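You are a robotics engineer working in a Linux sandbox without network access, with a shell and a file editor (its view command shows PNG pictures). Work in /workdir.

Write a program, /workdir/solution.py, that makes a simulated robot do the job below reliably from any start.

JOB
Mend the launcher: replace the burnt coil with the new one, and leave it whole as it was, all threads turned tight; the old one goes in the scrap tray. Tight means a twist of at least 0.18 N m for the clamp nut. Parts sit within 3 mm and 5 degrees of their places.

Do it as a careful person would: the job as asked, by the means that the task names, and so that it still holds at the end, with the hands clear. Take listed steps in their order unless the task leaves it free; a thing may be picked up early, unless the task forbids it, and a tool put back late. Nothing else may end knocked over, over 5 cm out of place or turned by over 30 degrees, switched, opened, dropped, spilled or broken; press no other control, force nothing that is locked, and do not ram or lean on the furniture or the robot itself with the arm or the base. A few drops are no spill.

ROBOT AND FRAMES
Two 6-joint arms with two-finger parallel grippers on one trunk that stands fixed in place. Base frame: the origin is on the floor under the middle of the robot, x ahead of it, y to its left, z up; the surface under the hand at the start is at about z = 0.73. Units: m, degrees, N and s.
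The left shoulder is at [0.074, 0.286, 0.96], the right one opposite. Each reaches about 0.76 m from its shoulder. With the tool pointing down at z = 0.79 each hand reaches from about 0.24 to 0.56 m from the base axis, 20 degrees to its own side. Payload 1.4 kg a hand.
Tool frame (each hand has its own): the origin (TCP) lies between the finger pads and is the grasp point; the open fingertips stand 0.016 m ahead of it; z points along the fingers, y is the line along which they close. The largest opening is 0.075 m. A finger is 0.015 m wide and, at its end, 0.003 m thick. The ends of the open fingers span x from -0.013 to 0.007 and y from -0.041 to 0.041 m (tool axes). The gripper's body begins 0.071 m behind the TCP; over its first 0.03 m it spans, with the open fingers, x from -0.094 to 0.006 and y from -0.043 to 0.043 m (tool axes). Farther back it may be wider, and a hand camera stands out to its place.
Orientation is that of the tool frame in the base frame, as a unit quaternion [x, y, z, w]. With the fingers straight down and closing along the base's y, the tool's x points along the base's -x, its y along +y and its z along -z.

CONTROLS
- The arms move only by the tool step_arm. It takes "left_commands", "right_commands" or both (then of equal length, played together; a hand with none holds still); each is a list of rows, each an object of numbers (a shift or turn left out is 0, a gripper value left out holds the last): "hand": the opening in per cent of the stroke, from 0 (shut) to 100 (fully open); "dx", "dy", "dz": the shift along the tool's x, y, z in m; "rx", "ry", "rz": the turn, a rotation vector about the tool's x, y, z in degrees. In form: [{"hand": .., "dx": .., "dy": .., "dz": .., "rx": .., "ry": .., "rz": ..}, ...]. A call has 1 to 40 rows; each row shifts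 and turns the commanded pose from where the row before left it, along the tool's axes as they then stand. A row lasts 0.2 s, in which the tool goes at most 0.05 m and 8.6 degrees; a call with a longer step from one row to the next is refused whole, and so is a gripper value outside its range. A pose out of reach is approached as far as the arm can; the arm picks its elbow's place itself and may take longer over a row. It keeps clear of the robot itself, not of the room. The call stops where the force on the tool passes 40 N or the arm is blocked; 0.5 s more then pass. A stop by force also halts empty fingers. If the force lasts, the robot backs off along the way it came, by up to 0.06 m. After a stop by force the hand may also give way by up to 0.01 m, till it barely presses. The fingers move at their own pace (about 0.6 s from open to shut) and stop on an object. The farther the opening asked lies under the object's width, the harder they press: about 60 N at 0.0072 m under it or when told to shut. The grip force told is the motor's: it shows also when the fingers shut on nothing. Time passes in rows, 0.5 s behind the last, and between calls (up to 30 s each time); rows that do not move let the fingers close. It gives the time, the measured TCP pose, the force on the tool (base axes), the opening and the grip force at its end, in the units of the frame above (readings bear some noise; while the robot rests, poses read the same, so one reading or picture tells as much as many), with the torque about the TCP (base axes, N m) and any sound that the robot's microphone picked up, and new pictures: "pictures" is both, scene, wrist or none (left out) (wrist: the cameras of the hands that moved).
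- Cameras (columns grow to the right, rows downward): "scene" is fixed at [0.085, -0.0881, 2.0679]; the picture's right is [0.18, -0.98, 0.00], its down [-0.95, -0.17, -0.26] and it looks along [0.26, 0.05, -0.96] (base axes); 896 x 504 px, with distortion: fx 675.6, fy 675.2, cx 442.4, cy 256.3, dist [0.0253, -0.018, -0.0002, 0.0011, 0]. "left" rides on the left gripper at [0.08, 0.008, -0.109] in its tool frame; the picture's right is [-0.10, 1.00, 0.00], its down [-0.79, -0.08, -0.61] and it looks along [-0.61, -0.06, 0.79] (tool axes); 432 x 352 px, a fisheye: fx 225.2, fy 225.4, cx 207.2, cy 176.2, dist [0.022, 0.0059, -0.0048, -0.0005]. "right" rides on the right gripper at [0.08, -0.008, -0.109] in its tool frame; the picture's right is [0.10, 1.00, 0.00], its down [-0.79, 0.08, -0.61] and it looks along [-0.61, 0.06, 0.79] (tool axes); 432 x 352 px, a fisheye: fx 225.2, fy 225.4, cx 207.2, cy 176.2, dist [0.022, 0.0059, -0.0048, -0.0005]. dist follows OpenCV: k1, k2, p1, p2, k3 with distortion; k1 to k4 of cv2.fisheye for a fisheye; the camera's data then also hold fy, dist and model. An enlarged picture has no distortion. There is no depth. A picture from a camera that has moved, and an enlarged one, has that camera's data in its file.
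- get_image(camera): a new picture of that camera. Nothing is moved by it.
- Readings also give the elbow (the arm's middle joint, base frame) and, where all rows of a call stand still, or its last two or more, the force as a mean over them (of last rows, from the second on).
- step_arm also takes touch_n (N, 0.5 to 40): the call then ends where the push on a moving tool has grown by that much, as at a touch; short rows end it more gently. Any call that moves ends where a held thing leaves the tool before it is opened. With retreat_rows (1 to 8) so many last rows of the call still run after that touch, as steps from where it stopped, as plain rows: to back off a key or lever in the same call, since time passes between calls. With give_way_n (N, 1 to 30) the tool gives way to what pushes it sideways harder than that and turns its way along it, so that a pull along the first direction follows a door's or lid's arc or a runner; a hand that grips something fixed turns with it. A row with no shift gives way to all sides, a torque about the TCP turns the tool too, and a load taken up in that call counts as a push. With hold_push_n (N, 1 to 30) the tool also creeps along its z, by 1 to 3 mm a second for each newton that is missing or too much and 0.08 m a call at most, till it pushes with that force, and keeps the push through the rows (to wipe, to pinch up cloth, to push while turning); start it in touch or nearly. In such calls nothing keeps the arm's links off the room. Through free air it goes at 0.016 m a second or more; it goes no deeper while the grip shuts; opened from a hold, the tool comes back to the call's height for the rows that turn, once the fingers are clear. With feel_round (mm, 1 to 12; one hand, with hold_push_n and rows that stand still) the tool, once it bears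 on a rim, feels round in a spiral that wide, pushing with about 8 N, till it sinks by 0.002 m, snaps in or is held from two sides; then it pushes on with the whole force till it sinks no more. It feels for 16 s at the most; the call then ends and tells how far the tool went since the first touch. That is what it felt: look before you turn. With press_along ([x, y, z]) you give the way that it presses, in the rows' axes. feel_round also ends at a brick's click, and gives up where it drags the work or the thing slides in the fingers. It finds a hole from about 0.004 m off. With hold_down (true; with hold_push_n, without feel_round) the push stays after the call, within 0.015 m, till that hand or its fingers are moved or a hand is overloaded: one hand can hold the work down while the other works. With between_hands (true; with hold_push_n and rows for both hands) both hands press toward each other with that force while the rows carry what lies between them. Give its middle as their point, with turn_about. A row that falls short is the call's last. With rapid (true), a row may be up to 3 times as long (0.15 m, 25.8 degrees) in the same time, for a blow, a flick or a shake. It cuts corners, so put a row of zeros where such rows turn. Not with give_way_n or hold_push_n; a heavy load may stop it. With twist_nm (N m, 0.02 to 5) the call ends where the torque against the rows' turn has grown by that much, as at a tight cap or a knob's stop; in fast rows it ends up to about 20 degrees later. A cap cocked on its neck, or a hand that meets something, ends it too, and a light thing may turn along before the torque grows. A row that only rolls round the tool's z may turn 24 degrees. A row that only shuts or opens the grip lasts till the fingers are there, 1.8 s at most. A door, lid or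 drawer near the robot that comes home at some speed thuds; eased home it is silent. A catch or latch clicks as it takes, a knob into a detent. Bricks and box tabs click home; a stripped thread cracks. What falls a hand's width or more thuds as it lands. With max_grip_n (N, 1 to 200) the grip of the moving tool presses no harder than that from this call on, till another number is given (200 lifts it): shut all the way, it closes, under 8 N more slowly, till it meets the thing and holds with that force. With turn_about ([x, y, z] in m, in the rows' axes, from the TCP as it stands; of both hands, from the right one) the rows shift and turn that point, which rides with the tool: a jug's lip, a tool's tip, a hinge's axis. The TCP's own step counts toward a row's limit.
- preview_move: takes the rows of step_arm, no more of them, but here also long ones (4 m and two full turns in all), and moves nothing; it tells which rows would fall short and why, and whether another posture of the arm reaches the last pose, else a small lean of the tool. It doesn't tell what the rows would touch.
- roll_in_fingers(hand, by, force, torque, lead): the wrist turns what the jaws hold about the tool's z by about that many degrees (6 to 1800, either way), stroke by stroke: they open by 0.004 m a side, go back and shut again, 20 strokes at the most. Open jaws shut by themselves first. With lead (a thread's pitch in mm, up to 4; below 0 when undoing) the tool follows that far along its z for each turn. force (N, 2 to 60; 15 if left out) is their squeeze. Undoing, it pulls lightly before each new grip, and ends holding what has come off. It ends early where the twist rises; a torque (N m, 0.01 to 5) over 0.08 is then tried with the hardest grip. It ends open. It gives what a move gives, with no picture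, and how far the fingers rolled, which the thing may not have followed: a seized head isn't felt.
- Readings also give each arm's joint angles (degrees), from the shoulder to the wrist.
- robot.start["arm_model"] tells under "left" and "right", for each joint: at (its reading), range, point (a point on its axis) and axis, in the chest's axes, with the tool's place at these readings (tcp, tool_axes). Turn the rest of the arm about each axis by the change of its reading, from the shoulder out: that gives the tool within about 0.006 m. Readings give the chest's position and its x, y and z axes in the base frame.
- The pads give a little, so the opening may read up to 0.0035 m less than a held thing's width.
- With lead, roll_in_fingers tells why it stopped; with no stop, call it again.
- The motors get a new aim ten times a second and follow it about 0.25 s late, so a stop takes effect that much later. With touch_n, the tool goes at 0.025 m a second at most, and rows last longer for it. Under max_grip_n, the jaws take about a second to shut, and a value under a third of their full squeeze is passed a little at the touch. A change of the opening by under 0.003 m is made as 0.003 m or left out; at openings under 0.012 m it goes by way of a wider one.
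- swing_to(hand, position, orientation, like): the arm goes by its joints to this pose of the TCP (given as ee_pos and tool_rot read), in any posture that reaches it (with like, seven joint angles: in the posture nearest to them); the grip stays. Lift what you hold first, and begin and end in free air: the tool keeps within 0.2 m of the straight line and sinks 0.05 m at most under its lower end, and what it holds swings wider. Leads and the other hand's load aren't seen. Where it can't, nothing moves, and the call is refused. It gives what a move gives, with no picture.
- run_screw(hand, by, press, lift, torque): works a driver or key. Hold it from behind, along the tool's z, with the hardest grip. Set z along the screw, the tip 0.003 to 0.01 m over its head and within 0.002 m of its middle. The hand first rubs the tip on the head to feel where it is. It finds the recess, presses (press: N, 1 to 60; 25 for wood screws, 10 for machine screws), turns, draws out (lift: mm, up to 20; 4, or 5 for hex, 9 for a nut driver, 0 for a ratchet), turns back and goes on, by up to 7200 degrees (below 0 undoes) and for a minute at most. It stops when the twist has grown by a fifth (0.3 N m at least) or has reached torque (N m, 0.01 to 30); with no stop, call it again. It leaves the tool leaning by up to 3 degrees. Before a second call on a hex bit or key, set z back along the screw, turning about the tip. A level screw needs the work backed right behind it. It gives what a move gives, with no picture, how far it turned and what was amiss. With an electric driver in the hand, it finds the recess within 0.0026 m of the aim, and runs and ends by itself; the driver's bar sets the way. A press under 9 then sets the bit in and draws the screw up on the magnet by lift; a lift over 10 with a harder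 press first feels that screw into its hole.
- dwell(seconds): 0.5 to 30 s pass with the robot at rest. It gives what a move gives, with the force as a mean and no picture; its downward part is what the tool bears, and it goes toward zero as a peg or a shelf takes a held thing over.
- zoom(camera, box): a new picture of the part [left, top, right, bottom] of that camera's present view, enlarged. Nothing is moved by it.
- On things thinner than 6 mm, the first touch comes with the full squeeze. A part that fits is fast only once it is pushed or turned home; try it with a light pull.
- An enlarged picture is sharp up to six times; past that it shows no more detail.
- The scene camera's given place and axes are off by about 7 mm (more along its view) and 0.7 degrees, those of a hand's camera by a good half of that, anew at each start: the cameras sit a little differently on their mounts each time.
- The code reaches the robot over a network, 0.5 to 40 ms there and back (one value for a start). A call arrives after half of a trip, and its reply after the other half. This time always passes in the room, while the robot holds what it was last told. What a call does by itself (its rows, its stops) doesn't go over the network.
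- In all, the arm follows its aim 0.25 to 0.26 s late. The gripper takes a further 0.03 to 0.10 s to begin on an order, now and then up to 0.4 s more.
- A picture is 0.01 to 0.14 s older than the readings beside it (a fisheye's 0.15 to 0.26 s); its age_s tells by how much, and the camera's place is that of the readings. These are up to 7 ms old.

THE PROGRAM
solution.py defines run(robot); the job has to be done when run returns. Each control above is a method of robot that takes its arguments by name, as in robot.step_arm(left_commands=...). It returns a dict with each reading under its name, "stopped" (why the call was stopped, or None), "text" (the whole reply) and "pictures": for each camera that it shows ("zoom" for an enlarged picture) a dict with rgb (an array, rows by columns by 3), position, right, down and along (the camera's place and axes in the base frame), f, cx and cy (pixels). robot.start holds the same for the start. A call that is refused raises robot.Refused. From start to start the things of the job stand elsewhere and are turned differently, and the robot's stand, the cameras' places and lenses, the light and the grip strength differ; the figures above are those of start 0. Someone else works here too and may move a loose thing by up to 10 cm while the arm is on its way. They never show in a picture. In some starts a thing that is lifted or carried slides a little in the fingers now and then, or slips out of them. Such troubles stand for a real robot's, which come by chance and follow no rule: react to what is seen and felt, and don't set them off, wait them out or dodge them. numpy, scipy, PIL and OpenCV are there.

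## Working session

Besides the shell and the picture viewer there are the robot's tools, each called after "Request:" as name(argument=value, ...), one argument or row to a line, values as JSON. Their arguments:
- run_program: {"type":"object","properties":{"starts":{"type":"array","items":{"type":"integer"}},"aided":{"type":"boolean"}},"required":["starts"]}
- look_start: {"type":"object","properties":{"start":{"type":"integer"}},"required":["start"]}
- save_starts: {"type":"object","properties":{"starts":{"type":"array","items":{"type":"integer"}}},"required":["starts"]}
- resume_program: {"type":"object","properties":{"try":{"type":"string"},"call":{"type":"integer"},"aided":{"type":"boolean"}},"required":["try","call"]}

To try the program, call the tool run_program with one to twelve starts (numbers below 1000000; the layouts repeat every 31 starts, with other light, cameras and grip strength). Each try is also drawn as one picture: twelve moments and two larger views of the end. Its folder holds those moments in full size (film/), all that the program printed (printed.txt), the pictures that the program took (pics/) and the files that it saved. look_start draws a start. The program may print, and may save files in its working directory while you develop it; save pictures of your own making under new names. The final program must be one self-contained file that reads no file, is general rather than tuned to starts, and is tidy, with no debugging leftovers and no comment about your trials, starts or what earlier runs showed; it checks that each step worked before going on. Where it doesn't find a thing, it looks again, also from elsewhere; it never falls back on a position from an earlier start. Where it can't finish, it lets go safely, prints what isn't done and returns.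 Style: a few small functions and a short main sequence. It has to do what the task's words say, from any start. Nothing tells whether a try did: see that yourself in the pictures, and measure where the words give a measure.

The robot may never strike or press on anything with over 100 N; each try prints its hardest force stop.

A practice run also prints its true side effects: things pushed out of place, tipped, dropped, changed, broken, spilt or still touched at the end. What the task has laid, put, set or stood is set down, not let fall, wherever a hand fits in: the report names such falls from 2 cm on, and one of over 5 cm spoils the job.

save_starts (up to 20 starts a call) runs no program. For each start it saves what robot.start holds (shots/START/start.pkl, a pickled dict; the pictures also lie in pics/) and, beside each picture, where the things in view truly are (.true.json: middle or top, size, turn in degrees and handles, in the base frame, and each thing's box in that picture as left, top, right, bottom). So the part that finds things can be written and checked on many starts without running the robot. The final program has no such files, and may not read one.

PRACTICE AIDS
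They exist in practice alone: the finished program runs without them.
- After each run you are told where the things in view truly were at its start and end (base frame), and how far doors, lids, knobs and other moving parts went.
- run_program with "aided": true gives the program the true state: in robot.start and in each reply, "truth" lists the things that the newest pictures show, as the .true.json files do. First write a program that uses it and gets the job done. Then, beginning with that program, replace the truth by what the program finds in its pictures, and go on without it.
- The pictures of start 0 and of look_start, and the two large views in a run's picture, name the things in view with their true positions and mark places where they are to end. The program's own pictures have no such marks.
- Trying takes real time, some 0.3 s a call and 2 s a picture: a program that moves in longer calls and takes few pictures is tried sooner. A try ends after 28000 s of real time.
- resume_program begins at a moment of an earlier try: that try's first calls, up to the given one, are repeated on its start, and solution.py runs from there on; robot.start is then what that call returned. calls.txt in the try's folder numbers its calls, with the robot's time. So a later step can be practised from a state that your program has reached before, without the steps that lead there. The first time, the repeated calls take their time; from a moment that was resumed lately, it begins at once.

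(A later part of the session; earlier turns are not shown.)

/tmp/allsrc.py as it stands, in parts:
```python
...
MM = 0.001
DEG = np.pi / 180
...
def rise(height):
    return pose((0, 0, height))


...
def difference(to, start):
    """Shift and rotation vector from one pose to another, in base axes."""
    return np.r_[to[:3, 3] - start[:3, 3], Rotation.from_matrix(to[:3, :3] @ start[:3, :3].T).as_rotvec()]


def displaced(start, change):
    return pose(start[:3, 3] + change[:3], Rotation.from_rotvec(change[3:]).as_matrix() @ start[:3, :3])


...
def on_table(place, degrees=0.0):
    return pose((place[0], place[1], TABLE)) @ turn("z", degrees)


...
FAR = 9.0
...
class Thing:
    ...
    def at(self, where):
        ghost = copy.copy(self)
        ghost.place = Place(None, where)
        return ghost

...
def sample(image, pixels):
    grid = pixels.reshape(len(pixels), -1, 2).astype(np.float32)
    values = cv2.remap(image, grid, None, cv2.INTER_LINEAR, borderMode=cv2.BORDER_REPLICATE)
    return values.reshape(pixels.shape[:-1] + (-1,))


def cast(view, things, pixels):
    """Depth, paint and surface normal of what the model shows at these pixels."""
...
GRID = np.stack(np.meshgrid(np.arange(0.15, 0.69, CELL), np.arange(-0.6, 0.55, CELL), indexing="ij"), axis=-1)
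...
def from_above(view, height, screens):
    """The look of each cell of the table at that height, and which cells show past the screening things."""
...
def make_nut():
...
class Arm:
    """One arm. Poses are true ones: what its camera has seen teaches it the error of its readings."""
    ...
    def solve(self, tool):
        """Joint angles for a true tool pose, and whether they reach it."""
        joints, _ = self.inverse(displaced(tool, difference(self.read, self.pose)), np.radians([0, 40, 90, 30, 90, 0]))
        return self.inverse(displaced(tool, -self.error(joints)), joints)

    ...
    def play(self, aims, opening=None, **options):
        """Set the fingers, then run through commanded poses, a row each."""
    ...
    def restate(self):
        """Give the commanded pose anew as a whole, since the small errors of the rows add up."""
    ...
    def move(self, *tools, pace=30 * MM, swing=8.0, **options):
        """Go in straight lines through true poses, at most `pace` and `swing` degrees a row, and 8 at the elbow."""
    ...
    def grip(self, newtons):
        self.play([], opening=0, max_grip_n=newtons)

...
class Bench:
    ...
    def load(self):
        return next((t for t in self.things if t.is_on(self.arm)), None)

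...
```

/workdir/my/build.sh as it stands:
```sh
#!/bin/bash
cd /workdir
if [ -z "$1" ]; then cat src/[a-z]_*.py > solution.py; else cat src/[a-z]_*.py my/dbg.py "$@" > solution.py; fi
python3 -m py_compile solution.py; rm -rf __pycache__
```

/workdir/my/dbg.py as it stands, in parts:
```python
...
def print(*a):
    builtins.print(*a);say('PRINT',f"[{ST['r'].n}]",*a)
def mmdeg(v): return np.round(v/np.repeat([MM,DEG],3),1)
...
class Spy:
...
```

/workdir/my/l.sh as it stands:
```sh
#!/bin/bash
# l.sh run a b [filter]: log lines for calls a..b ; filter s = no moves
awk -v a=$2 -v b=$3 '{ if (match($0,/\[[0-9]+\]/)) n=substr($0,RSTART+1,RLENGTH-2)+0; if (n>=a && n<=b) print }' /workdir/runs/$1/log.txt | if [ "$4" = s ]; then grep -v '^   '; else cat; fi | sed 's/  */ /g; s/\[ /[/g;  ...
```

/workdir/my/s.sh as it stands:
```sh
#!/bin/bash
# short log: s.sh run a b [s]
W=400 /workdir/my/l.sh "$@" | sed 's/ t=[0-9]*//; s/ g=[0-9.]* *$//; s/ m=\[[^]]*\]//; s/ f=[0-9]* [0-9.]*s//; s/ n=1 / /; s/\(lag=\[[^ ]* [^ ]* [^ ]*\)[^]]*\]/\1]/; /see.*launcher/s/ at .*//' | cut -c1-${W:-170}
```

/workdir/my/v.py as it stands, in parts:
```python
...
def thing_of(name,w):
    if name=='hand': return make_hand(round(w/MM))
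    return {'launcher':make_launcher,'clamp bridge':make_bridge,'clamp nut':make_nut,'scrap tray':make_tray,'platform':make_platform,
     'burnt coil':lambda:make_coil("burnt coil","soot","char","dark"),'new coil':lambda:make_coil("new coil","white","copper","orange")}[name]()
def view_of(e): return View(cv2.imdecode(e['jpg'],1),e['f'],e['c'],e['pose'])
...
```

Request:
run_program(
  starts=[4],
  aided=true,
)

```text
start 4: the program ran to its end; ended at 59 s after 31 calls; force stops 0; side effects: none; picture: runs/021_start4/film.png
truly, at the start (base frame, m): new coil middle [0.423, 0.15, 0.755], turned -139.0 degrees; clamp bridge middle [0.46, -0.02, 0.802], turned -90.0 degrees; clamp nut middle [0.414, -0.02, 0.804], turned -90.0 degrees; clamp nut middle [0.506, -0.02, 0.804], turned -90.0 degrees; burnt coil middle [0.46, -0.02, 0.765], turned -90.0 degrees; scrap tray top [0.281, 0.11, 0.736], turned -142.0 degrees; scrap tray middle [0.281, 0.11, 0.746], turned -142.0 degrees; black bus bar middle [0.44, -0.5, 0.745], turned 89.0 degrees; launcher base middle [0.46, -0.02, 0.768], turned -90.0 degrees; red plug middle [0.285, 0.414, 0.738], turned 179.0 degrees; blue plug middle [0.242, 0.399, 0.738], turned 179.0 degrees; can capacitor middle [0.512, -0.429, 0.767], turned -65.0 degrees; can capacitor middle [0.512, -0.353, 0.767], turned -120.0 degrees; yellow plug middle [0.201, 0.417, 0.738], turned 1.0 degrees; leaflet middle [0.714, 0.084, 0.863], turned -90.0 degrees; can capacitor middle [0.597, -0.427, 0.767], turned -102.0 degrees
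truly, at the end (base frame, m): new coil middle [0.423, 0.15, 0.755], turned -139.0 degrees; clamp bridge middle [0.46, -0.02, 0.802], turned -90.0 degrees; clamp nut middle [0.414, -0.02, 0.804], turned -90.0 degrees; clamp nut middle [0.506, -0.02, 0.804], turned -90.0 degrees; burnt coil middle [0.46, -0.02, 0.765], turned -90.0 degrees; scrap tray top [0.281, 0.11, 0.736], turned -142.0 degrees; can capacitor middle [0.598, -0.357, 0.767], turned -50.0 degrees; can capacitor middle [0.512, -0.353, 0.767], turned -120.0 degrees; can capacitor middle [0.597, -0.427, 0.767], turned -102.0 degrees; can capacitor middle [0.512, -0.429, 0.767], turned -65.0 degrees; scrap tray middle [0.281, 0.11, 0.746], turned -142.0 degrees; black bus bar middle [0.44, -0.5, 0.745], turned 89.0 degrees; launcher base middle [0.46, -0.02, 0.768], turned -90.0 degrees; red plug middle [0.285, 0.414, 0.738], turned 179.0 degrees; blue plug middle [0.242, 0.399, 0.738], turned 179.0 degrees; yellow plug middle [0.201, 0.417, 0.738], turned 1.0 degrees
0.5240000000000001
20 ['rapid'] ->60 [-3.2 -1.1 -3.9 -0.2  1.2 -0.2] q [ -3.  58.  38.  73.  68. -61.] dq [-0.   0.6 -0.3  0.9  0.3  0. ] t=7.7 []
   zero [-1.5 -0.7 -1.5 -0.3  0.5 -0.1] q [ -3.  58.  38.  73.  68. -61.] dq [-0.   0.1  0.2  0.2  0.2  0.1] t=8.4 []
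20 ['rapid'] ->-60 [-2.5 -0.7 -1.6 -0.   0.8  0.3] q [  3.  58.  38.  73. 112.  61.] dq [-0.   0.1  0.1  0.4 -0.1 -0.4] t=11.2 []
20 ['rapid'] ->60 [-1.5  0.1 -3.1  0.1  1.  -0.4] q [ -3.  58.  38.  73.  68. -61.] dq [ 0.1  1.2 -1.5  1.2  0.1  0.4] t=13.9 []
   zero [ 0.2 -0.2  0.7 -0.   0.1 -0.1] q [ -3.  58.  38.  73.  68. -61.] dq [ 0.1  0.5 -1.1  0.7  0.1  0.1] t=14.7 []
20 ['rapid'] ->-60 [-3.9 -0.7 -3.5 -0.2  1.4  0.3] q [  3.  58.  38.  73. 112.  61.] dq [-0.   0.7 -0.7  1.2 -0.1 -0.3] t=17.6 []
   zero [-1.9 -0.5 -2.9 -0.1  0.8  0.3] q [  3.  58.  38.  73. 112.  61.] dq [-0.   0.5 -0.4  0.5 -0.1 -0.4] t=18.3 []
13 ['rapid'] ->60 [-3.5  0.2 -1.   0.   0.5 -0.2] q [ -3.  58.  38.  73.  68. -61.] dq [ 0.1 -0.6  1.4 -0.2  0.1  0.2] t=21.6 []
   zero [-2.4  0.2 -2.   0.   0.4 -0.1] q [ -3.  58.  38.  73.  68. -61.] dq [ 0.1 -0.5  1.5 -0.5  0.1  0.2] t=22.4 []
13 ['rapid'] ->-60 [-3.4  0.  -3.4  0.2  1.1  0.4] q [  3.  58.  38.  73. 112.  61.] dq [-0.   0.3  0.1  0.4 -0.3 -0.4] t=25.7 []
   zero [-2.1  0.1 -1.7  0.2  0.7  0.4] q [  3.  58.  38.  73. 112.  61.] dq [-0.   0.1  0.   0.3 -0.3 -0.4] t=26.4 []
8 ['rapid'] ->60 [-0.5 -0.2 -0.9 -0.1 -0.1 -0.4] q [ -3.  58.  38.  73.  68. -61.] dq [ 0.1 -0.5  1.2 -0.8  0.2  0.5] t=31.2 []
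8 ['rapid'] ->-60 [-1.8  0.4 -0.1  0.3  0.5  0.3] q [  3.  58.  38.  73. 112.  61.] dq [-0.  -0.  -0.1  0.4 -0.4 -0.2] t=35.8 []
8 [] ->60 [-2.5  0.6 -0.3 -0.1  0.6 -0.3] q [ -3.  58.  38.  73.  68. -61.] dq [ 0.1  0.1 -0.   0.5  0.1  0.3] t=40.4 []
8 [] ->-60 [-1.1  1.2  0.8  0.3  0.3  0.2] q [  3.  58.  38.  73. 112.  61.] dq [ 0.1 -0.  -0.3  0.4 -0.3 -0.2] t=45.0 []
5 [] ->60 [-0.4  0.7  2.2 -0.1 -0.2 -0.5] q [ -3.  58.  38.  73.  68. -61.] dq [ 0.2 -0.6  0.9 -0.6  0.2  0.6] t=51.6 []
5 [] ->-60 [ 0.3 -0.3  1.5  0.3 -0.1  0.4] q [  3.  58.  38.  73. 112.  61.] dq [-0.1 -0.2  0.  -0.1 -0.4 -0.5] t=58.0 []
```

```bash
cd /workdir; cat > my/head.py <<'E'
# head.py run -> my/_head.py : lets a resumed experiment build Arm objects
import sys,pickle
s=pickle.load(open(f'/workdir/runs/{sys.argv[1]}/log.pkl','rb'))[0]['start']
open('/workdir/my/_head.py','w').write(f"\ndef patch(robot):\n    robot.start.update(arm_model={s['arm_model']!r})\n    robot.start['pictures']={{s:dict(position=[0,0,0],right=[1,0,0],down=[0,1,0],along=[0,0,1]) for s in ('left','right')}}\n")
E
python3 my/head.py 020_start4
cat > my/exp10.py <<'E'
def run(robot):
    patch(robot);ST['r']=r=Spy(robot);a=Arm(r,'right');err=np.array([.7,-2.2,7.5,2.2,-4.9,-.2])*np.repeat([MM,DEG],3)
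    def T(h,z=.072): return displaced(on_table((.5094,-.033),h)@rise(z)@make_nut().holds[0].tool,-err)
    def rep(tag):
        q=a.solve(a.aim)[0]
        builtins.print(tag,mmdeg(difference(a.read,a.aim)),'dq',np.degrees(a.joints-q).round(1),'q',np.degrees(q).round(),a.force,a.moment,f"w={a.opening*1e3:.1f} t={r.reply['t']:.1f}",[l[:200] for l in r.reply['text'].split('\n') if not l.startswith(('t:','left_','right_','chest','stopped')) and 'joints allow' not in l])
    def sw(h0,h1,step,**kw):
        a.play([T(h) for h in np.linspace(h0,h1,int(abs(h1-h0)/step)+2)[1:]],**kw);rep(f'{step} {list(kw.values())} ->{h1}')
    a.move(T(-29));a.restate();rep('start')
    a.grip(40)
    for h in range(-29,91,15): sw(h,h+15,5.1)
    a.play([a.aim],opening=.04);rep('open')
    sw(91,-29,5);a.restate()
    for step,kw in ((5,{}),(8,{}),(15,dict(rapid=True))):
        sw(-29,91,step,opening=0,max_grip_n=40,**kw);a.play([a.aim]);rep('   zero');a.play([a.aim],opening=.04);rep('   open')
        a.restate();rep('   sync');sw(91,-29,5);a.restate()
E
my/build.sh my/_head.py my/exp10.py
```

```text
(no output)
```

Request:
resume_program(
  try="020_start4",
  call=190,
)

```text
start 4: the program ran to its end; ended at 295 s after 32 calls; force stops 0; side effects: none; picture: runs/022_start4/film.png
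truly, at the start (base frame, m): new coil middle [0.423, 0.15, 0.755], turned -139.0 degrees; clamp bridge middle [0.46, -0.02, 0.802], turned -90.0 degrees; clamp nut middle [0.414, -0.02, 0.804], turned -90.0 degrees; clamp nut middle [0.506, -0.02, 0.804], turned -90.0 degrees; burnt coil middle [0.46, -0.02, 0.765], turned -90.0 degrees; scrap tray top [0.281, 0.11, 0.736], turned -142.0 degrees; scrap tray middle [0.281, 0.11, 0.746], turned -142.0 degrees; black bus bar middle [0.44, -0.5, 0.745], turned 89.0 degrees; launcher base middle [0.46, -0.02, 0.768], turned -90.0 degrees; red plug middle [0.285, 0.414, 0.738], turned 179.0 degrees; blue plug middle [0.242, 0.399, 0.738], turned 179.0 degrees; can capacitor middle [0.512, -0.429, 0.767], turned -65.0 degrees; can capacitor middle [0.512, -0.353, 0.767], turned -120.0 degrees; yellow plug middle [0.201, 0.417, 0.738], turned 1.0 degrees; leaflet middle [0.714, 0.084, 0.863], turned -90.0 degrees; can capacitor middle [0.597, -0.427, 0.767], turned -102.0 degrees
truly, at the end (base frame, m): new coil middle [0.423, 0.15, 0.755], turned -139.0 degrees; clamp bridge middle [0.459, -0.02, 0.802], turned -89.0 degrees; clamp nut middle [0.341, -0.049, 0.741], turned -23.0 degrees; clamp nut middle [0.505, -0.021, 0.805], turned 27.0 degrees; burnt coil middle [0.459, -0.021, 0.765], turned -89.0 degrees; scrap tray top [0.281, 0.11, 0.736], turned -142.0 degrees; launcher base middle [0.459, -0.021, 0.768], turned -89.0 degrees; leaflet middle [0.714, 0.084, 0.863], turned -90.0 degrees; blue plug middle [0.242, 0.399, 0.738], turned 179.0 degrees; red plug middle [0.285, 0.414, 0.738], turned 179.0 degrees; yellow plug middle [0.201, 0.417, 0.738], turned 1.0 degrees; scrap tray middle [0.281, 0.11, 0.746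], turned -142.0 degrees; black plug middle [0.33, 0.559, 0.738], turned 1.0 degrees; can capacitor middle [0.512, -0.353, 0.767], turned -120.0 degrees; can capacitor middle [0.598, -0.357, 0.767], turned -50.0 degrees; can capacitor middle [0.512, -0.429, 0.767], turned -65.0 degrees
5.2  0.7] [0.01 0.02 0.01] w=40.2 t=252.8 []
5 [0, 40] ->91 [-0.3  2.1  1.7  0.3 -0.  -1. ] dq [ 0.1 -0.3  0.2 -0.6 -0.1  1.2] q [ 27.  67.  40.  67.  67. -61.] [7.1 4.  6. ] [-0.16  0.49 -0.02] w=26.0 t=259.8 []
   zero [ 0.1  2.3  1.8  0.5 -0.2 -1. ] dq [ 0.1 -0.3  0.3 -0.7 -0.1  1.2] q [ 27.  67.  40.  67.  67. -61.] [7.3 3.7 4. ] [-0.15  0.39 -0.03] w=26.0 t=260.5 []
   open [-0.9  1.3  1.1  0.2  0.  -0.3] dq [ 0.1 -0.3  0.4 -0.4 -0.1  0.5] q [ 27.  67.  40.  67.  67. -61.] [2.8 1.1 1.5] [-0.01  0.   -0.03] w=40.0 t=261.6 []
   sync [-0.4  1.1  1.4  0.2  0.2 -0.2] dq [ 0.1  0.2 -0.6  0.3 -0.1  0.4] q [ 27.  67.  40.  67.  67. -61.] [-1.8 -0.5  0.5] [ 0.01  0.   -0.01] w=40.0 t=261.6 []
5 [] ->-29 [-0.1 -0.6  1.8  0.1 -0.1  0.1] dq [-0.1 -0.3  0.1 -0.1 -0.1 -0.1] q [ 34.  66.  41.  66. 111.  61.] [-2.7 -3.   1. ] [0.02 0.02 0.03] w=40.0 t=268.1 []
8 [0, 40] ->91 [-2.4  0.2 -0.1  0.2  0.5 -0.8] dq [ 0.  -0.3  0.6 -0.3 -0.2  1. ] q [ 27.  67.  40.  67.  67. -61.] [8.  4.2 1.4] [-0.21  0.49 -0.04] w=26.2 t=273.4 []
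   zero [ 0.2  2.1  2.   0.8 -0.2 -0.8] dq [ 0.  -0.6  0.8 -1.  -0.5  1. ] q [ 27.  67.  40.  67.  67. -61.] [6.9 4.2 4.4] [-0.13  0.44 -0.04] w=26.0 t=274.2 []
   open [-0.9  0.9  1.3  0.6  0.1 -0.1] dq [-0.1 -0.5  0.7 -0.5 -0.5  0.2] q [ 27.  67.  40.  67.  67. -61.] [-0.2  0.9 -0.1] [ 0.03  0.   -0.03] w=40.0 t=275.3 []
   sync [-0.8  0.6  1.5  0.2 -0.  -0. ] dq [ 0.1 -0.4  0.5 -0.3 -0.1  0.2] q [ 27.  67.  40.  67.  67. -61.] [2.7 0.2 1.1] [0.07 0.01 0.03] w=40.0 t=275.3 []
5 [] ->-29 [ 0.9  1.   2.4  0.3 -0.1  0.3] dq [ 0.   0.1 -0.7  0.3 -0.2 -0.3] q [ 34.  66.  41.  66. 111.  61.] [-1.5 -2.1  1.1] [0.05 0.01 0.04] w=40.0 t=281.7 []
15 [0, 40, True] ->91 [-9.9 -4.7 -9.7 -1.7  2.4 -0.1] dq [0.2 0.9 0.5 1.3 0.6 0.4] q [ 27.  67.  40.  67.  67. -61.] [ 1.4  1.  -1.5] [-0.02  0.12 -0.12] w=26.2 t=285.6 []
   zero [ 1.2  1.7 -0.5  0.1 -0.6 -0.3] dq [ 0.1 -0.   0.  -0.7  0.2  0.4] q [ 27.  67.  40.  67.  67. -61.] [8.4 4.  3. ] [-0.16  0.44  0.01] w=26.2 t=286.4 []
   open [ 1.1  0.6 -1.4  0.2 -0.3 -0.3] dq [ 0.  -0.1  0.4 -0.9  0.1  0.4] q [ 27.  67.  40.  67.  67. -61.] [2.7 0.8 0.4] [-0.02 -0.06 -0.02] w=40.2 t=287.5 []
   sync [ 1.   0.5 -1.4  0.2 -0.3 -0.3] dq [ 0.  -0.1  0.4 -0.9  0.1  0.4] q [ 27.  67.  40.  67.  67. -61.] [2.9 1.5 1.1] [-0.03 -0.01 -0.02] w=40.2 t=287.5 []
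5 [] ->-29 [ 0.5 -0.   1.8  0.2 -0.1  0.3] dq [ 0.  -0.  -0.3  0.1 -0.2 -0.2] q [ 34.  66.  41.  66. 111.  61.] [-0.1 -0.3  0.2] [ 0.03 -0.01  0.02] w=40.2 t=293.9 []
```

```bash
cd /workdir
my/s.sh 020_start32 226 392 s | grep -v "see.*launcher 0.[789]" | sed 's/\[(\[0.387, -0.099, 0.741\], -142.0, 0), /[/' | cut -c1-175 | head -70
```

```text
 see[229] launcher 0.18 g=1 d=[-0.6 12.7 4. -1.8 -2.4 -3.2]
 wide[230] f=169
 see[232] clamp nut 0.13 g=1 d=[0.9 -14.1 -9.8 -0.2 -0.2 0.] at [563.3 -89.8 64.5] h=2 tilt=0.3 [([0.601, -0.062, 0.806], 173.0, 0)]
 wide[233] f=169
 see[234] clamp nut 0.28 g=26 d=[-3.2 -10.3 -3.1 93.2 45.5 -98.6] at [672.7 -396.9 5.9] h=-128 tilt=86.9 [([0.601, -0.062, 0.806], 17
 see[235] clamp nut 0.35 g=26 d=[-4.7 -19.2 -2.6 112.8 22.3 -117.2] at [669.9 -477.7 6.4] h=-158 tilt=87.9 [([0.601, -0.062, 0.806], 
 see[236] clamp nut 0.30 g=26 d=[9.3 8.3 18.6 -37.4 87.5 35.4] at [635.1 -403.6 27.6] h=46 tilt=93.1 [([0.601, -0.062, 0.806], 173.0,
 see[237] clamp nut 0.19 g=26 d=[7.5 -9.9 6.3 2. 0.8 0.] at [646.2 -506.3 15.3] h=-0 tilt=2.1 [([0.601, -0.062, 0.806], 173.0, 0)]
 see[242] clamp nut 0.25 g=1 d=[-8.5 -3.9 -9. 0.7 2.4 -0.] at [553.9 -79.6 65.2] h=2 tilt=2.5 [([0.601, -0.062, 0.806], 173.0, 0)]
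 wide[243] f=169
 see[244] clamp nut 0.33 g=26 d=[8.4 12.4 16. -38. 85.5 37.1] at [635.6 -401.3 25.] h=48 tilt=91.4 [([0.601, -0.062, 0.806], 173.0, 0
 see[245] clamp nut 0.24 g=26 d=[-4.1 -9.6 2. 95.6 43.9 -99.8] at [670.4 -394.9 11.] h=-131 tilt=87.6 [([0.601, -0.062, 0.806], 173.0
 see[246] clamp nut 0.36 g=26 d=[-8.3 -12.5 4.7 121.7 14.5 -118.6] at [665.6 -470. 13.7] h=-166 tilt=91.5 [([0.601, -0.062, 0.806], 1
 see[247] clamp nut 0.28 g=26 d=[12.3 0.6 19.6 -37.5 84.8 37.1] at [631.3 -399.1 28.6] h=48 tilt=90.6 [([0.601, -0.062, 0.806], 173.0
 see[252] clamp nut 0.63 g=1 d=[15.4 3.4 17. 0.2 1.7 0.] at [577.8 -72.3 91.2] h=2 tilt=1.7 [([0.601, -0.062, 0.806], 173.0, 0)]
 see[253] clamp nut 0.67 g=1 d=[6.4 0.7 -3.8 1.4 -0.3 -0.1] at [584.3 -71.5 87.5] h=2 tilt=2.1 [([0.601, -0.062, 0.806], 173.0, 0)]
plan[253] clamp nut 
 -> right hold 2 [441. -69. 9.] h=-0 tilt=0.0 0.2s
approach[253] clamp nut 
 see[258] clamp nut 0.72 g=1 d=[22.9 3.1 -13.4 -1.3 -1.5 -0.] at [607.2 -68.4 74.] h=2 tilt=0.3 [([0.601, -0.062, 0.806], 173.0, 0)]
PRINT [258] Trying again: the clamp nut is not where it was.
back_off[258]
 see[262] clamp nut 0.75 g=1 d=[0.4 1.5 2. 0.2 0.1 0.] at [607.6 -66.9 76.] h=2 tilt=0.5 [([0.601, -0.062, 0.806], 173.0, 0)]
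 see[263] clamp nut 0.74 g=1 d=[0.1 -0. -0.1 -0.1 -0.1 -0.] at [607.7 -66.9 75.9] h=2 tilt=0.4 [([0.601, -0.062, 0.806], 173.0, 0)]
plan[263] clamp nut 
 -> right hold 4 [441. -69. 9.] h=-0 tilt=0.0 0.8s
approach[263] clamp nut 
 see[268] clamp nut 0.81 g=1 d=[-1.3 0.2 -1.5 -0.1 -0.1 -0.] at [606.4 -66.7 74.5] h=2 tilt=0.4 [([0.601, -0.062, 0.806], 173.0, 0)]
 see[271] clamp nut 0.90 g=1 d=[-1.1 0.5 -0. -0.1 -0. -0.] at [605.3 -66.2 74.5] h=2 tilt=0.3 [([0.601, -0.062, 0.806], 173.0, 0)]
grasp[277] clamp nut 
PRINT [284] Trying again: the clamp nut does not come up.
back_off[284]
 see[288] clamp nut 0.89 g=1 d=[1.2 -1.2 0.9 0. -0.1 -0.] at [606.5 -67.4 75.3] h=2 tilt=0.5 [([0.601, -0.062, 0.806], 173.0, 0)]
unscrew[288] clamp nut [604.3 -69.6 77.9] h=-6 tilt=0.0
reach_for_nut[288] clamp nut
approach[297] clamp nut 
 see[303] clamp nut 0.77 g=1 d=[-0. 0.1 -0.8 0. -0.1 0.] at [604.2 -69.5 74.5] h=-6 tilt=0.1 [([0.601, -0.062, 0.806], 173.0, 0)]
 see[307] clamp nut 0.90 g=1 d=[-0. 0.5 -1. -0. -0.3 -0.] at [604.2 -69.1 74.4] h=-6 tilt=0.3 [([0.601, -0.062, 0.806], 173.0, 0)]
 -> spanner right hold 4 -12 63
raised[316] clamp nut [604.3 -69.6 77.9] h=-6 tilt=0.0
 see[319] clamp nut 0.89 g=1 d=[-0. 0.1 -0.8 -0. -0.1 0.] at [604.3 -69.6 74.6] h=-6 tilt=0.1 [([0.601, -0.062, 0.806], 173.0, 0)]
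 -> raised 2.66
raised[329] clamp nut [604.3 -69.6 77.9] h=-6 tilt=0.0
 see[332] clamp nut 0.91 g=1 d=[-0.3 0.2 0. 0. -0.1 0.] at [604. -69.5 75.2] h=-6 tilt=0.1 [([0.601, -0.062, 0.807], 37.0, 0)]
 -> raised 3.32
raised[342] clamp nut [604.3 -69.6 77.9] h=-6 tilt=0.0
 see[345] clamp nut 0.89 g=1 d=[-0.1 0.1 0. -0. -0.2 0.] at [604.2 -69.5 75.8] h=-6 tilt=0.2 [([0.601, -0.062, 0.808], -101.0, 0)]
 -> raised 3.94
raised[356] clamp nut [604.3 -69.6 77.9] h=-6 tilt=0.0
 see[359] clamp nut 0.86 g=1 d=[0.1 -0.1 -0.1 -0.1 -0. 0.] at [604.3 -69.7 76.4] h=-6 tilt=0.1 [([0.601, -0.062, 0.808], 123.0, 0)]
 -> raised 4.46
raised[370] clamp nut [604.3 -69.6 77.9] h=-6 tilt=0.0
 see[373] clamp nut 0.85 g=1 d=[-0.5 0.1 0.2 0. -0. -0.] at [603.8 -69.5 77.2] h=-6 tilt=0.0 [([0.601, -0.062, 0.809], -14.0, 0)]
 -> raised 5.28
 see[389] clamp nut 0.79 g=5 d=[-6.1 -3.9 -7.4 0.1 0.7 0.] at [603.9 -71.9 81.7] h=-6 tilt=0.8 [([0.599, -0.064, 0.811], -151.0, 1)]
bring[389] [441. -69. 9.] h=-0 tilt=0.0
PRINT [390] Trying again: the right arm: stopped in row 16 (right hand): the force on the tool passed its limit at 40 N (the readings are from after the stop).
back_off[390]
let_go[392]
```

```bash
cd /workdir; my/s.sh 020_start41 100 140 s | cut -c1-150; cat my/w.py; cd my; python3 w.py 020_start41 118 127 492 501
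```

```text
 see[100] clamp nut 0.84 g=1 d=[0.2 0.3 -0.1 -0. 0.1 0.] at [412.3 -61.3 77.5] h=2 tilt=0.1 [([0.414, -0.07, 0.809], 140.0, 0), ([0.506, -0.07, 0.804]
 -> raised 5.56
 see[113] clamp nut 0.89 g=5 d=[-0.5 0.4 -0. 0.1 -0.3 0.] at [412.2 -58.3 98.6] h=3 tilt=0.2 [([0.414, -0.067, 0.829], -50.0, 0), ([0.506, -0.07, 0.80
bring[113] [333. -69. 9.] h=-0 tilt=0.0
 see[117] clamp nut 0.92 g=5 d=[-0.1 -0. 0.1 0. -0.1 -0.] at [332.2 -69.4 39.5] h=-75 tilt=0.4 [([0.333, -0.076, 0.77], -127.0, 0), ([0.506, -0.07, 0.
 wide[118] f=169
PRINT [118] Trying again: the place for the clamp nut is no longer free.
back_off[118]
 see[122] clamp nut 0.92 g=5 d=[0.1 0.1 0.1 -0. 0. 0.] at [332.2 -69.5 64.3] h=-75 tilt=0.3 [([0.333, -0.077, 0.795], -127.0, 0), ([0.506, -0.07, 0.80
bring[122] [345. -15. 9.] h=-0 tilt=0.0
 see[126] clamp nut 0.93 g=5 d=[0. 0. -0. -0. -0. 0.] at [344.5 -15. 38.8] h=-75 tilt=0.4 [([0.347, -0.023, 0.768], -127.0, 0), ([0.506, -0.07, 0.804]
 wide[127] f=169
PRINT [127] Trying again: the place for the clamp nut is no longer free.
back_off[127]
let_go[129]
import sys
from v import *
L=[e for e in load(sys.argv[1]) if e['kind']=='wide']
ns=[int(a) for a in sys.argv[2:]]
print([e['n'] for e in L])
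ims=[];ms=[]
for e in L:
    if e['n'] in ns:
        ims.append(pic(e));b=np.unpackbits(e['bare'])[:GRID.shape[0]*GRID.shape[1]].reshape(GRID.shape[:2])
        v=view_of(e);look,seen=from_above(v,0,[thing_of(n,e['w']).at(p) for n,p in e['others']])
        m=coloured(cv2.medianBlur(look.astype(np.float32),3),'mat')
        im=np.dstack([b*120+(seen&m)*130,seen*60+0,(seen&~m)*255]).astype(np.uint8)[::-1,::-1]
        ms.append(np.ascontiguousarray(im))
montage(ims+ms,len(ims))
[8, 15, 21, 118, 127, 214, 223, 313, 437, 492, 501, 580, 589, 669, 678, 758, 767]
```

View /workdir/my/a.jpg

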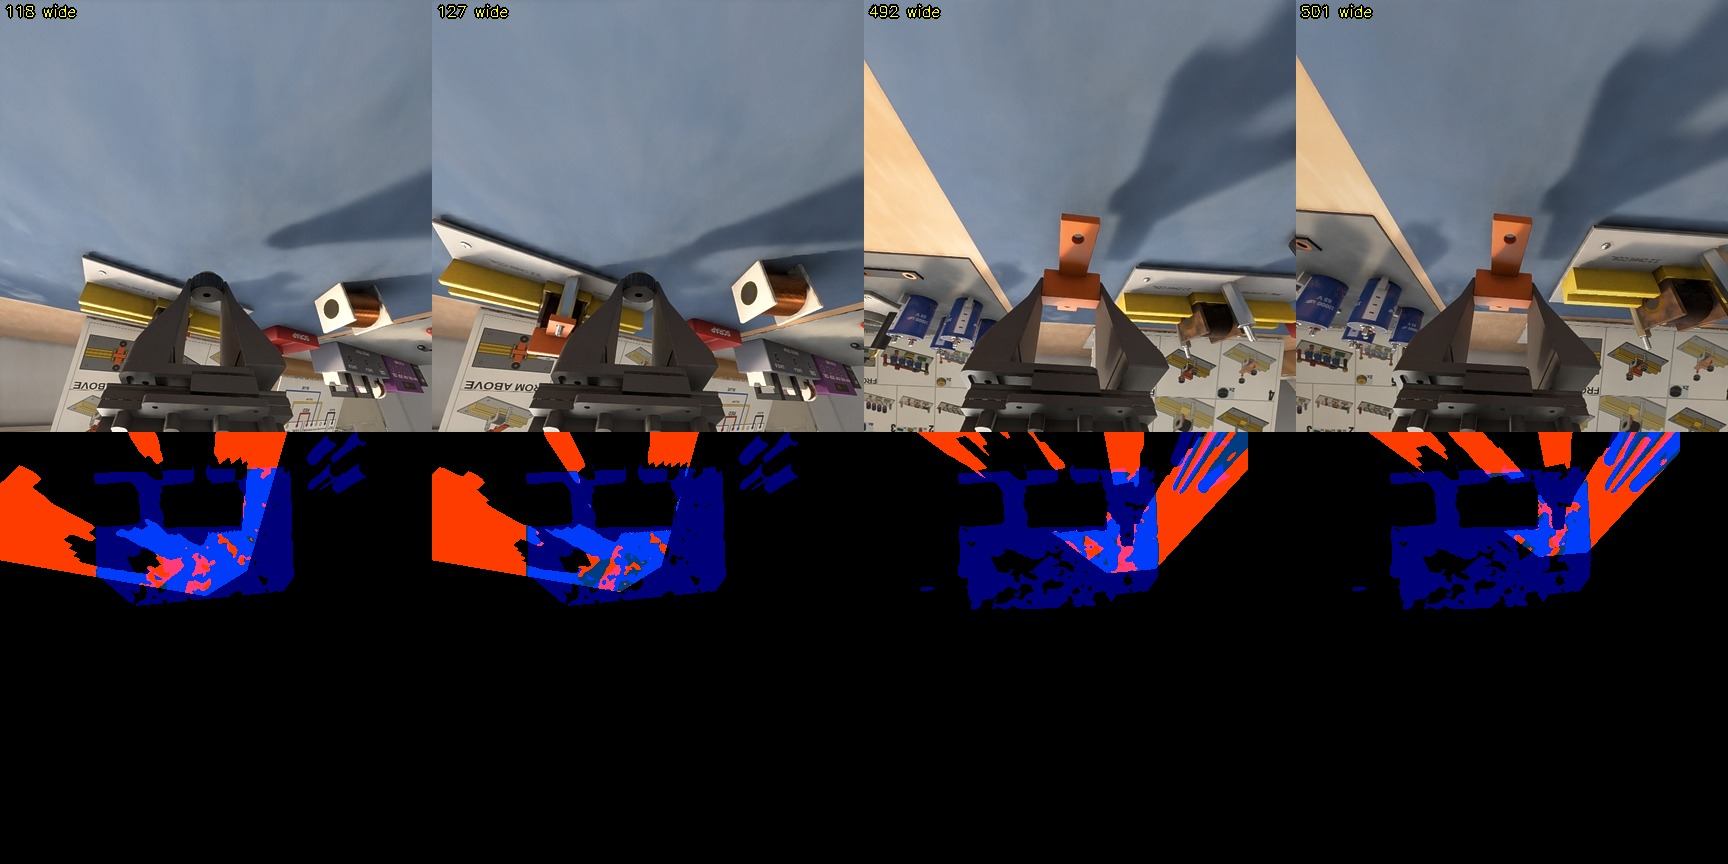

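```bash
cd /workdir; my/s.sh 020_start32 374 390 | cut -c1-150 | grep -v see
```

```text
 [374] r n=7 p=[598.3 -78.5 82.8] h=62 lag=[-3.7 -3.7 -4.7] f=[7.8 1.8 -0.5] w=26.4
 [375] r n=6 p=[598.8 -67.7 92.6] h=-12 lag=[0.3 0.7 3.6] f=[0.7 0.4 1.4] w=40.3
 [376] sync moved=[-0.7 -0.1 -1.8] lag=[-0.4 0.6 1.8]
 [377] r n=6 p=[601.9 -74.9 90.1] h=62 lag=[0.2 -0.2 2.] f=[6.1 1.3 3.1] w=26.2
 [378] r n=6 p=[597.2 -68.6 88.8] h=-12 lag=[-1.1 -0.2 -0.1] f=[2.1 -0.1 1.5] w=40.1
 [379] sync moved=[-0.7 -0.1 -1.5] lag=[-1.8 -0.3 -1.6]
 [380] r p=[598.6 -67.7 88.4] h=-12 lag=[-1.1 0.5 -1.8] f=[-3.7 -2.3 0.] w=40.1
 [381] r n=7 p=[595.7 -78.2 80.7] h=62 lag=[-6.4 -3.4 -7.1] f=[-3.2 0.2 -1.7] w=26.2
 [382] r p=[602.7 -75.5 88.] h=62 lag=[1.1 -0.8 -1.8] f=[1.5 0.5 1.] w=26.2
 [383] r p=[602.7 -75. 88.5] h=63 lag=[1.1 -0.3 -2.8] f=[1.3 -0.4 0.1] w=26.2
 [384] r p=[603.1 -75. 88.9] h=62 lag=[1.5 -0.3 -3.9] f=[1. 0.4 0.2] w=26.2
 [385] r p=[603.1 -75.4 89.2] h=62 lag=[1.4 -0.7 -5.1] f=[6.2 3.1 -1.1] w=26.2
 [386] r p=[602.9 -75.3 90.2] h=63 lag=[1.3 -0.6 -5.6] f=[0.2 1.4 -2.3] w=26.2
 [387] r p=[601.5 -76.6 91.7] h=63 lag=[-1.5 -1.4 -10.3] f=[2. 1.3 -3.8] w=26.2
bring[389] [441. -69. 9.] h=-0 tilt=0.0
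 [390] r n=16 p=[431.6 -94.8 86.3] h=6 lag=[-5.4 -24.9 38.6] f=[-2.4 -3.9 -0.2] w=26.9 g=46.4 stopped in row 16 (right hand): the force on the tool pa
PRINT [390] Trying again: the right arm: stopped in row 16 (right hand): the force on the tool passed its limit at 40 N (the readings are from after t
back_off[390]
```

```bash
cd /workdir; n=$(grep -m1 -o 'PRINT \[[0-9]*' runs/020_start36/log.txt | grep -o '[0-9]*$'); my/s.sh 020_start36 $((n-4)) $((n+12)) | cut -c1-190; cd my; RAW=1 N=4 python3 v.py 020_start36 $n-$((n+12))
```

```text
 [349] r p=[558.4 -220.7 61.9] h=0 lag=[-0.9 -0.4 -2.8] f=[1.4 0.2 -4.3] w=43.8
 [350] r p=[558.3 -220.6 63.8] h=0 lag=[-1. -0.2 -2.4] f=[2.4 0.7 -4.2] w=43.8
 [351] r p=[558. -220.6 64.9] h=0 lag=[-1.3 -0.2 -2.8] f=[0.3 0.6 -3.1] w=43.8
 [352] r n=2 p=[554.3 -221.2 72.7] h=-0 lag=[-3.7 -0.6 -4.3] f=[-2.1 -0.5 -4.] w=43.8
bring[352] [505.4 73.8 26.6] h=20 tilt=0.0
 [353] r n=17 p=[544.6 -170.8 127.6] h=4 lag=[43.1 -243.9 49.4] f=[-0.6 0.4 0.] w=0.1 g=0.0 stopped in row 5 (right hand): the held thing left the tool; the commanded pos
PRINT [353] Trying again: the right arm: stopped in row 5 (right hand): the held thing left the tool.
back_off[353]
 [354] r n=3 p=[544.5 -170.5 127.5] h=4 lag=[-0.1 0.3 -0.1] f=[-0.9 0. 0.8] w=0.1
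 [355] r n=4 p=[543.8 -170.9 151.1] h=4 lag=[-0.7 -0.4 -1.4] f=[-0.3 0.5 -2.2] w=13.2
 see[357] burnt coil 0.16 g=1 d=[-1.7 -3.5 -14.5 1.8 -1.8 -1.7] at [547.3 -173.9 91.2] h=2 tilt=2.1 [([0.565, -0.218, 0.777], -36.0, 57)]
 [358] r n=9 p=[460. -140.9 234.3] h=0 lag=[1.6 -1. -0.5] f=[-1.1 -0.7 -1.4] w=13.2
 [359] sync moved=[-0.9 -0.2 -0.6] lag=[0.7 -1.2 -1.1]
 see[361] launcher 0.81 g=1 d=[-2. 1.9 2.2 0. -0. 0.2]
 see[362] burnt coil 0.22 g=1 d=[8.9 -4.9 14.3 -1.6 -4.4 -0.8] at [557.9 -175.4 119.9] h=3 tilt=3.8 [([0.565, -0.218, 0.777], -36.0, 57)]
 wide[363] f=169
 see[364] burnt coil 0.21 g=18 d=[8.3 7.8 8.8 -5.1 -0.9 32.7] at [651.9 -498.6 31.4] h=33 tilt=5.1 [([0.565, -0.218, 0.777], -36.0, 57)]
 see[365] burnt coil 0.08 g=18 d=[12.5 8.5 -4.2 93.9 -8.1 5.9] at [678.1 -18.3 18.4] h=114 tilt=94.2 [([0.565, -0.218, 0.777], -36.0, 57)]
4
```

View /workdir/my/a.jpg

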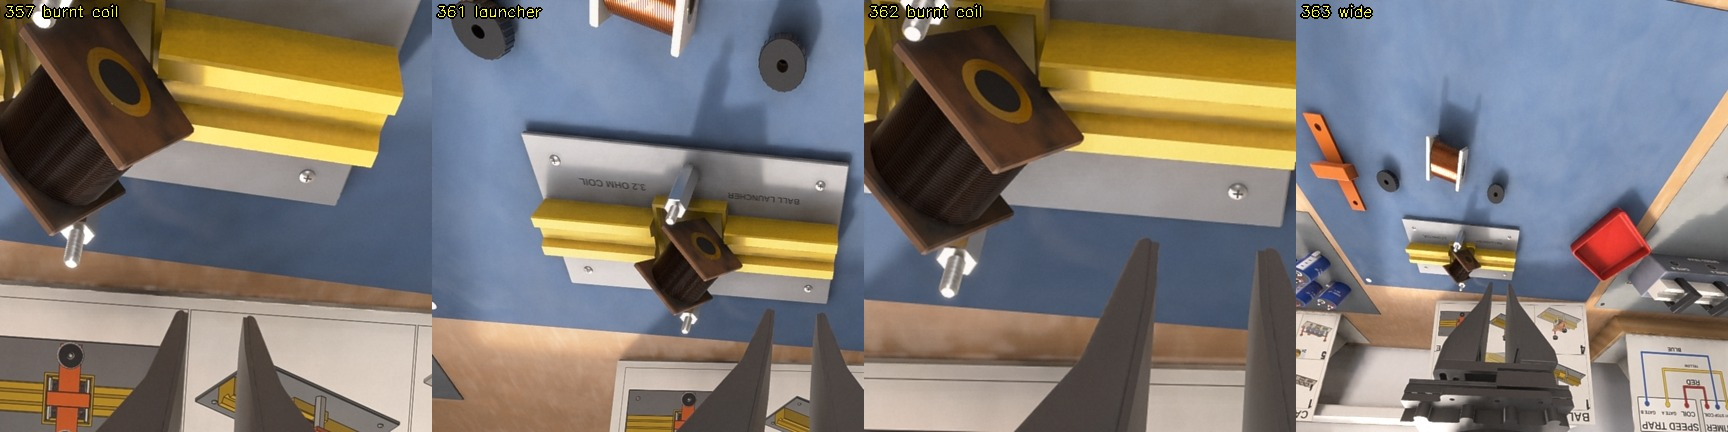

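```bash
cd /workdir/my; cat > mat.py <<'E'
from v import *
for d in sorted(glob.glob('/workdir/runs/016_*')+glob.glob('/workdir/runs/020_*')):
    L=[e for e in load(d.split('/')[-1]) if e['kind']=='wide'];out=[]
    for e in L[:14]:
        o=dict(e['others'])
        if 'launcher' not in o or 'new coil' not in o: continue
        v=view_of(e);look,seen=from_above(v,0,[thing_of(n,e['w']).at(p) for n,p in e['others']]);Lp=o['launcher'][:2,3]
        look=cv2.medianBlur(look.astype(np.float32),3);br=look[...,2]-look[...,1]
        m=(cv2.erode(seen.astype(np.uint8),np.ones((9,9)))>0)&(GRID[...,0]>.27)&(GRID[...,0]<Lp[0]+.05)&(abs(GRID[...,1]-Lp[1])<.2)
        px=np.stack(np.meshgrid(np.arange(0,432,4.),np.arange(0,432,4.)),-1).reshape(-1,2)
        h=cast(v,[thing_of('hand',e['w']).at(o['hand'])],px)[0]<FAR;f=sample(v.look,px[h][:,None])[:,0]
        a=v.look[...,2]-v.look[...,1]
        if m.sum()>100: out.append((np.median(a[a>.1]),*np.percentile(br[m],[1,10,50]),np.median(f[:,2]-f[:,1])))
    out=np.array(out);print(d[-11:],len(out),'imgmed',out[:,0].min().round(2),out[:,0].max().round(2),'p1',out[:,1].min().round(2),'p10',out[:,2].min().round(2),'p1-med',(out[:,1]-out[:,0]).min().round(2),'fingers',out[:,4].min().round(2),out[:,4].max().round(2),'fing-med',(out[:,4]-out[:,0]).max().round(2))
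E
python3 mat.py
```

```text
/016_start0 6 imgmed 0.46 0.47 p1 0.37 p10 0.42 p1-med -0.1 fingers -0.01 0.0 fing-med -0.46
016_start10 7 imgmed 0.4 0.42 p1 0.32 p10 0.37 p1-med -0.09 fingers -0.07 -0.02 fing-med -0.43
016_start15 2 imgmed 0.4 0.41 p1 -1.45 p10 -1.16 p1-med -1.85 fingers -0.06 -0.01 fing-med -0.42
016_start17 7 imgmed 0.43 0.44 p1 0.35 p10 0.4 p1-med -0.08 fingers -0.04 -0.01 fing-med -0.45
016_start19 5 imgmed 0.33 0.35 p1 0.24 p10 0.3 p1-med -0.09 fingers -0.14 -0.1 fing-med -0.44
/016_start2 6 imgmed 0.43 0.44 p1 0.33 p10 0.4 p1-med -0.1 fingers -0.05 -0.01 fing-med -0.44
016_start24 5 imgmed 0.46 0.47 p1 0.39 p10 0.43 p1-med -0.08 fingers -0.01 0.02 fing-med -0.44
016_start27 6 imgmed 0.43 0.46 p1 0.33 p10 0.39 p1-med -0.11 fingers -0.0 0.04 fing-med -0.4
016_start30 3 imgmed 0.45 0.45 p1 0.39 p10 0.41 p1-med -0.06 fingers -0.02 -0.0 fing-med -0.45
/016_start4 9 imgmed 0.33 0.39 p1 -2.2 p10 -1.45 p1-med -2.53 fingers -0.11 -0.06 fing-med -0.4
/016_start5 7 imgmed 0.38 0.39 p1 0.34 p10 0.36 p1-med -0.05 fingers -0.07 -0.05 fing-med -0.43
/016_start8 5 imgmed 0.32 0.38 p1 0.27 p10 0.28 p1-med -0.08 fingers -0.09 -0.07 fing-med -0.41
020_start15 4 imgmed 0.36 0.41 p1 0.27 p10 0.33 p1-med -0.13 fingers -0.1 -0.05 fing-med -0.46
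020_start30 3 imgmed 0.45 0.45 p1 0.39 p10 0.41 p1-med -0.06 fingers -0.02 -0.0 fing-med -0.45
020_start31 6 imgmed 0.34 0.39 p1 0.28 p10 0.31 p1-med -0.07 fingers -0.1 -0.07 fing-med -0.42
020_start32 4 imgmed 0.4 0.41 p1 0.34 p10 0.37 p1-med -0.07 fingers -0.05 -0.03 fing-med -0.44
020_start36 11 imgmed 0.32 0.34 p1 0.23 p10 0.29 p1-med -0.11 fingers -0.13 -0.09 fing-med -0.42
020_start39 3 imgmed 0.45 0.45 p1 0.35 p10 0.41 p1-med -0.1 fingers -0.03 0.0 fing-med -0.45
/020_start4 7 imgmed 0.33 0.35 p1 0.29 p10 0.31 p1-med -0.04 fingers -0.12 -0.07 fing-med -0.4
020_start41 11 imgmed 0.21 0.23 p1 0.16 p10 0.17 p1-med -0.07 fingers -0.19 -0.13 fing-med -0.35
020_start55 3 imgmed 0.32 0.32 p1 0.24 p10 0.29 p1-med -0.08 fingers -0.15 -0.14 fing-med -0.46
020_start57 3 imgmed 0.31 0.33 p1 0.26 p10 0.29 p1-med -0.06 fingers -0.09 -0.07 fing-med -0.39
020_start58 4 imgmed 0.43 0.43 p1 0.36 p10 0.4 p1-med -0.07 fingers -0.03 -0.01 fing-med -0.44
020_start59 3 imgmed 0.39 0.39 p1 0.33 p10 0.36 p1-med -0.06 fingers -0.08 -0.08 fing-med -0.46
```

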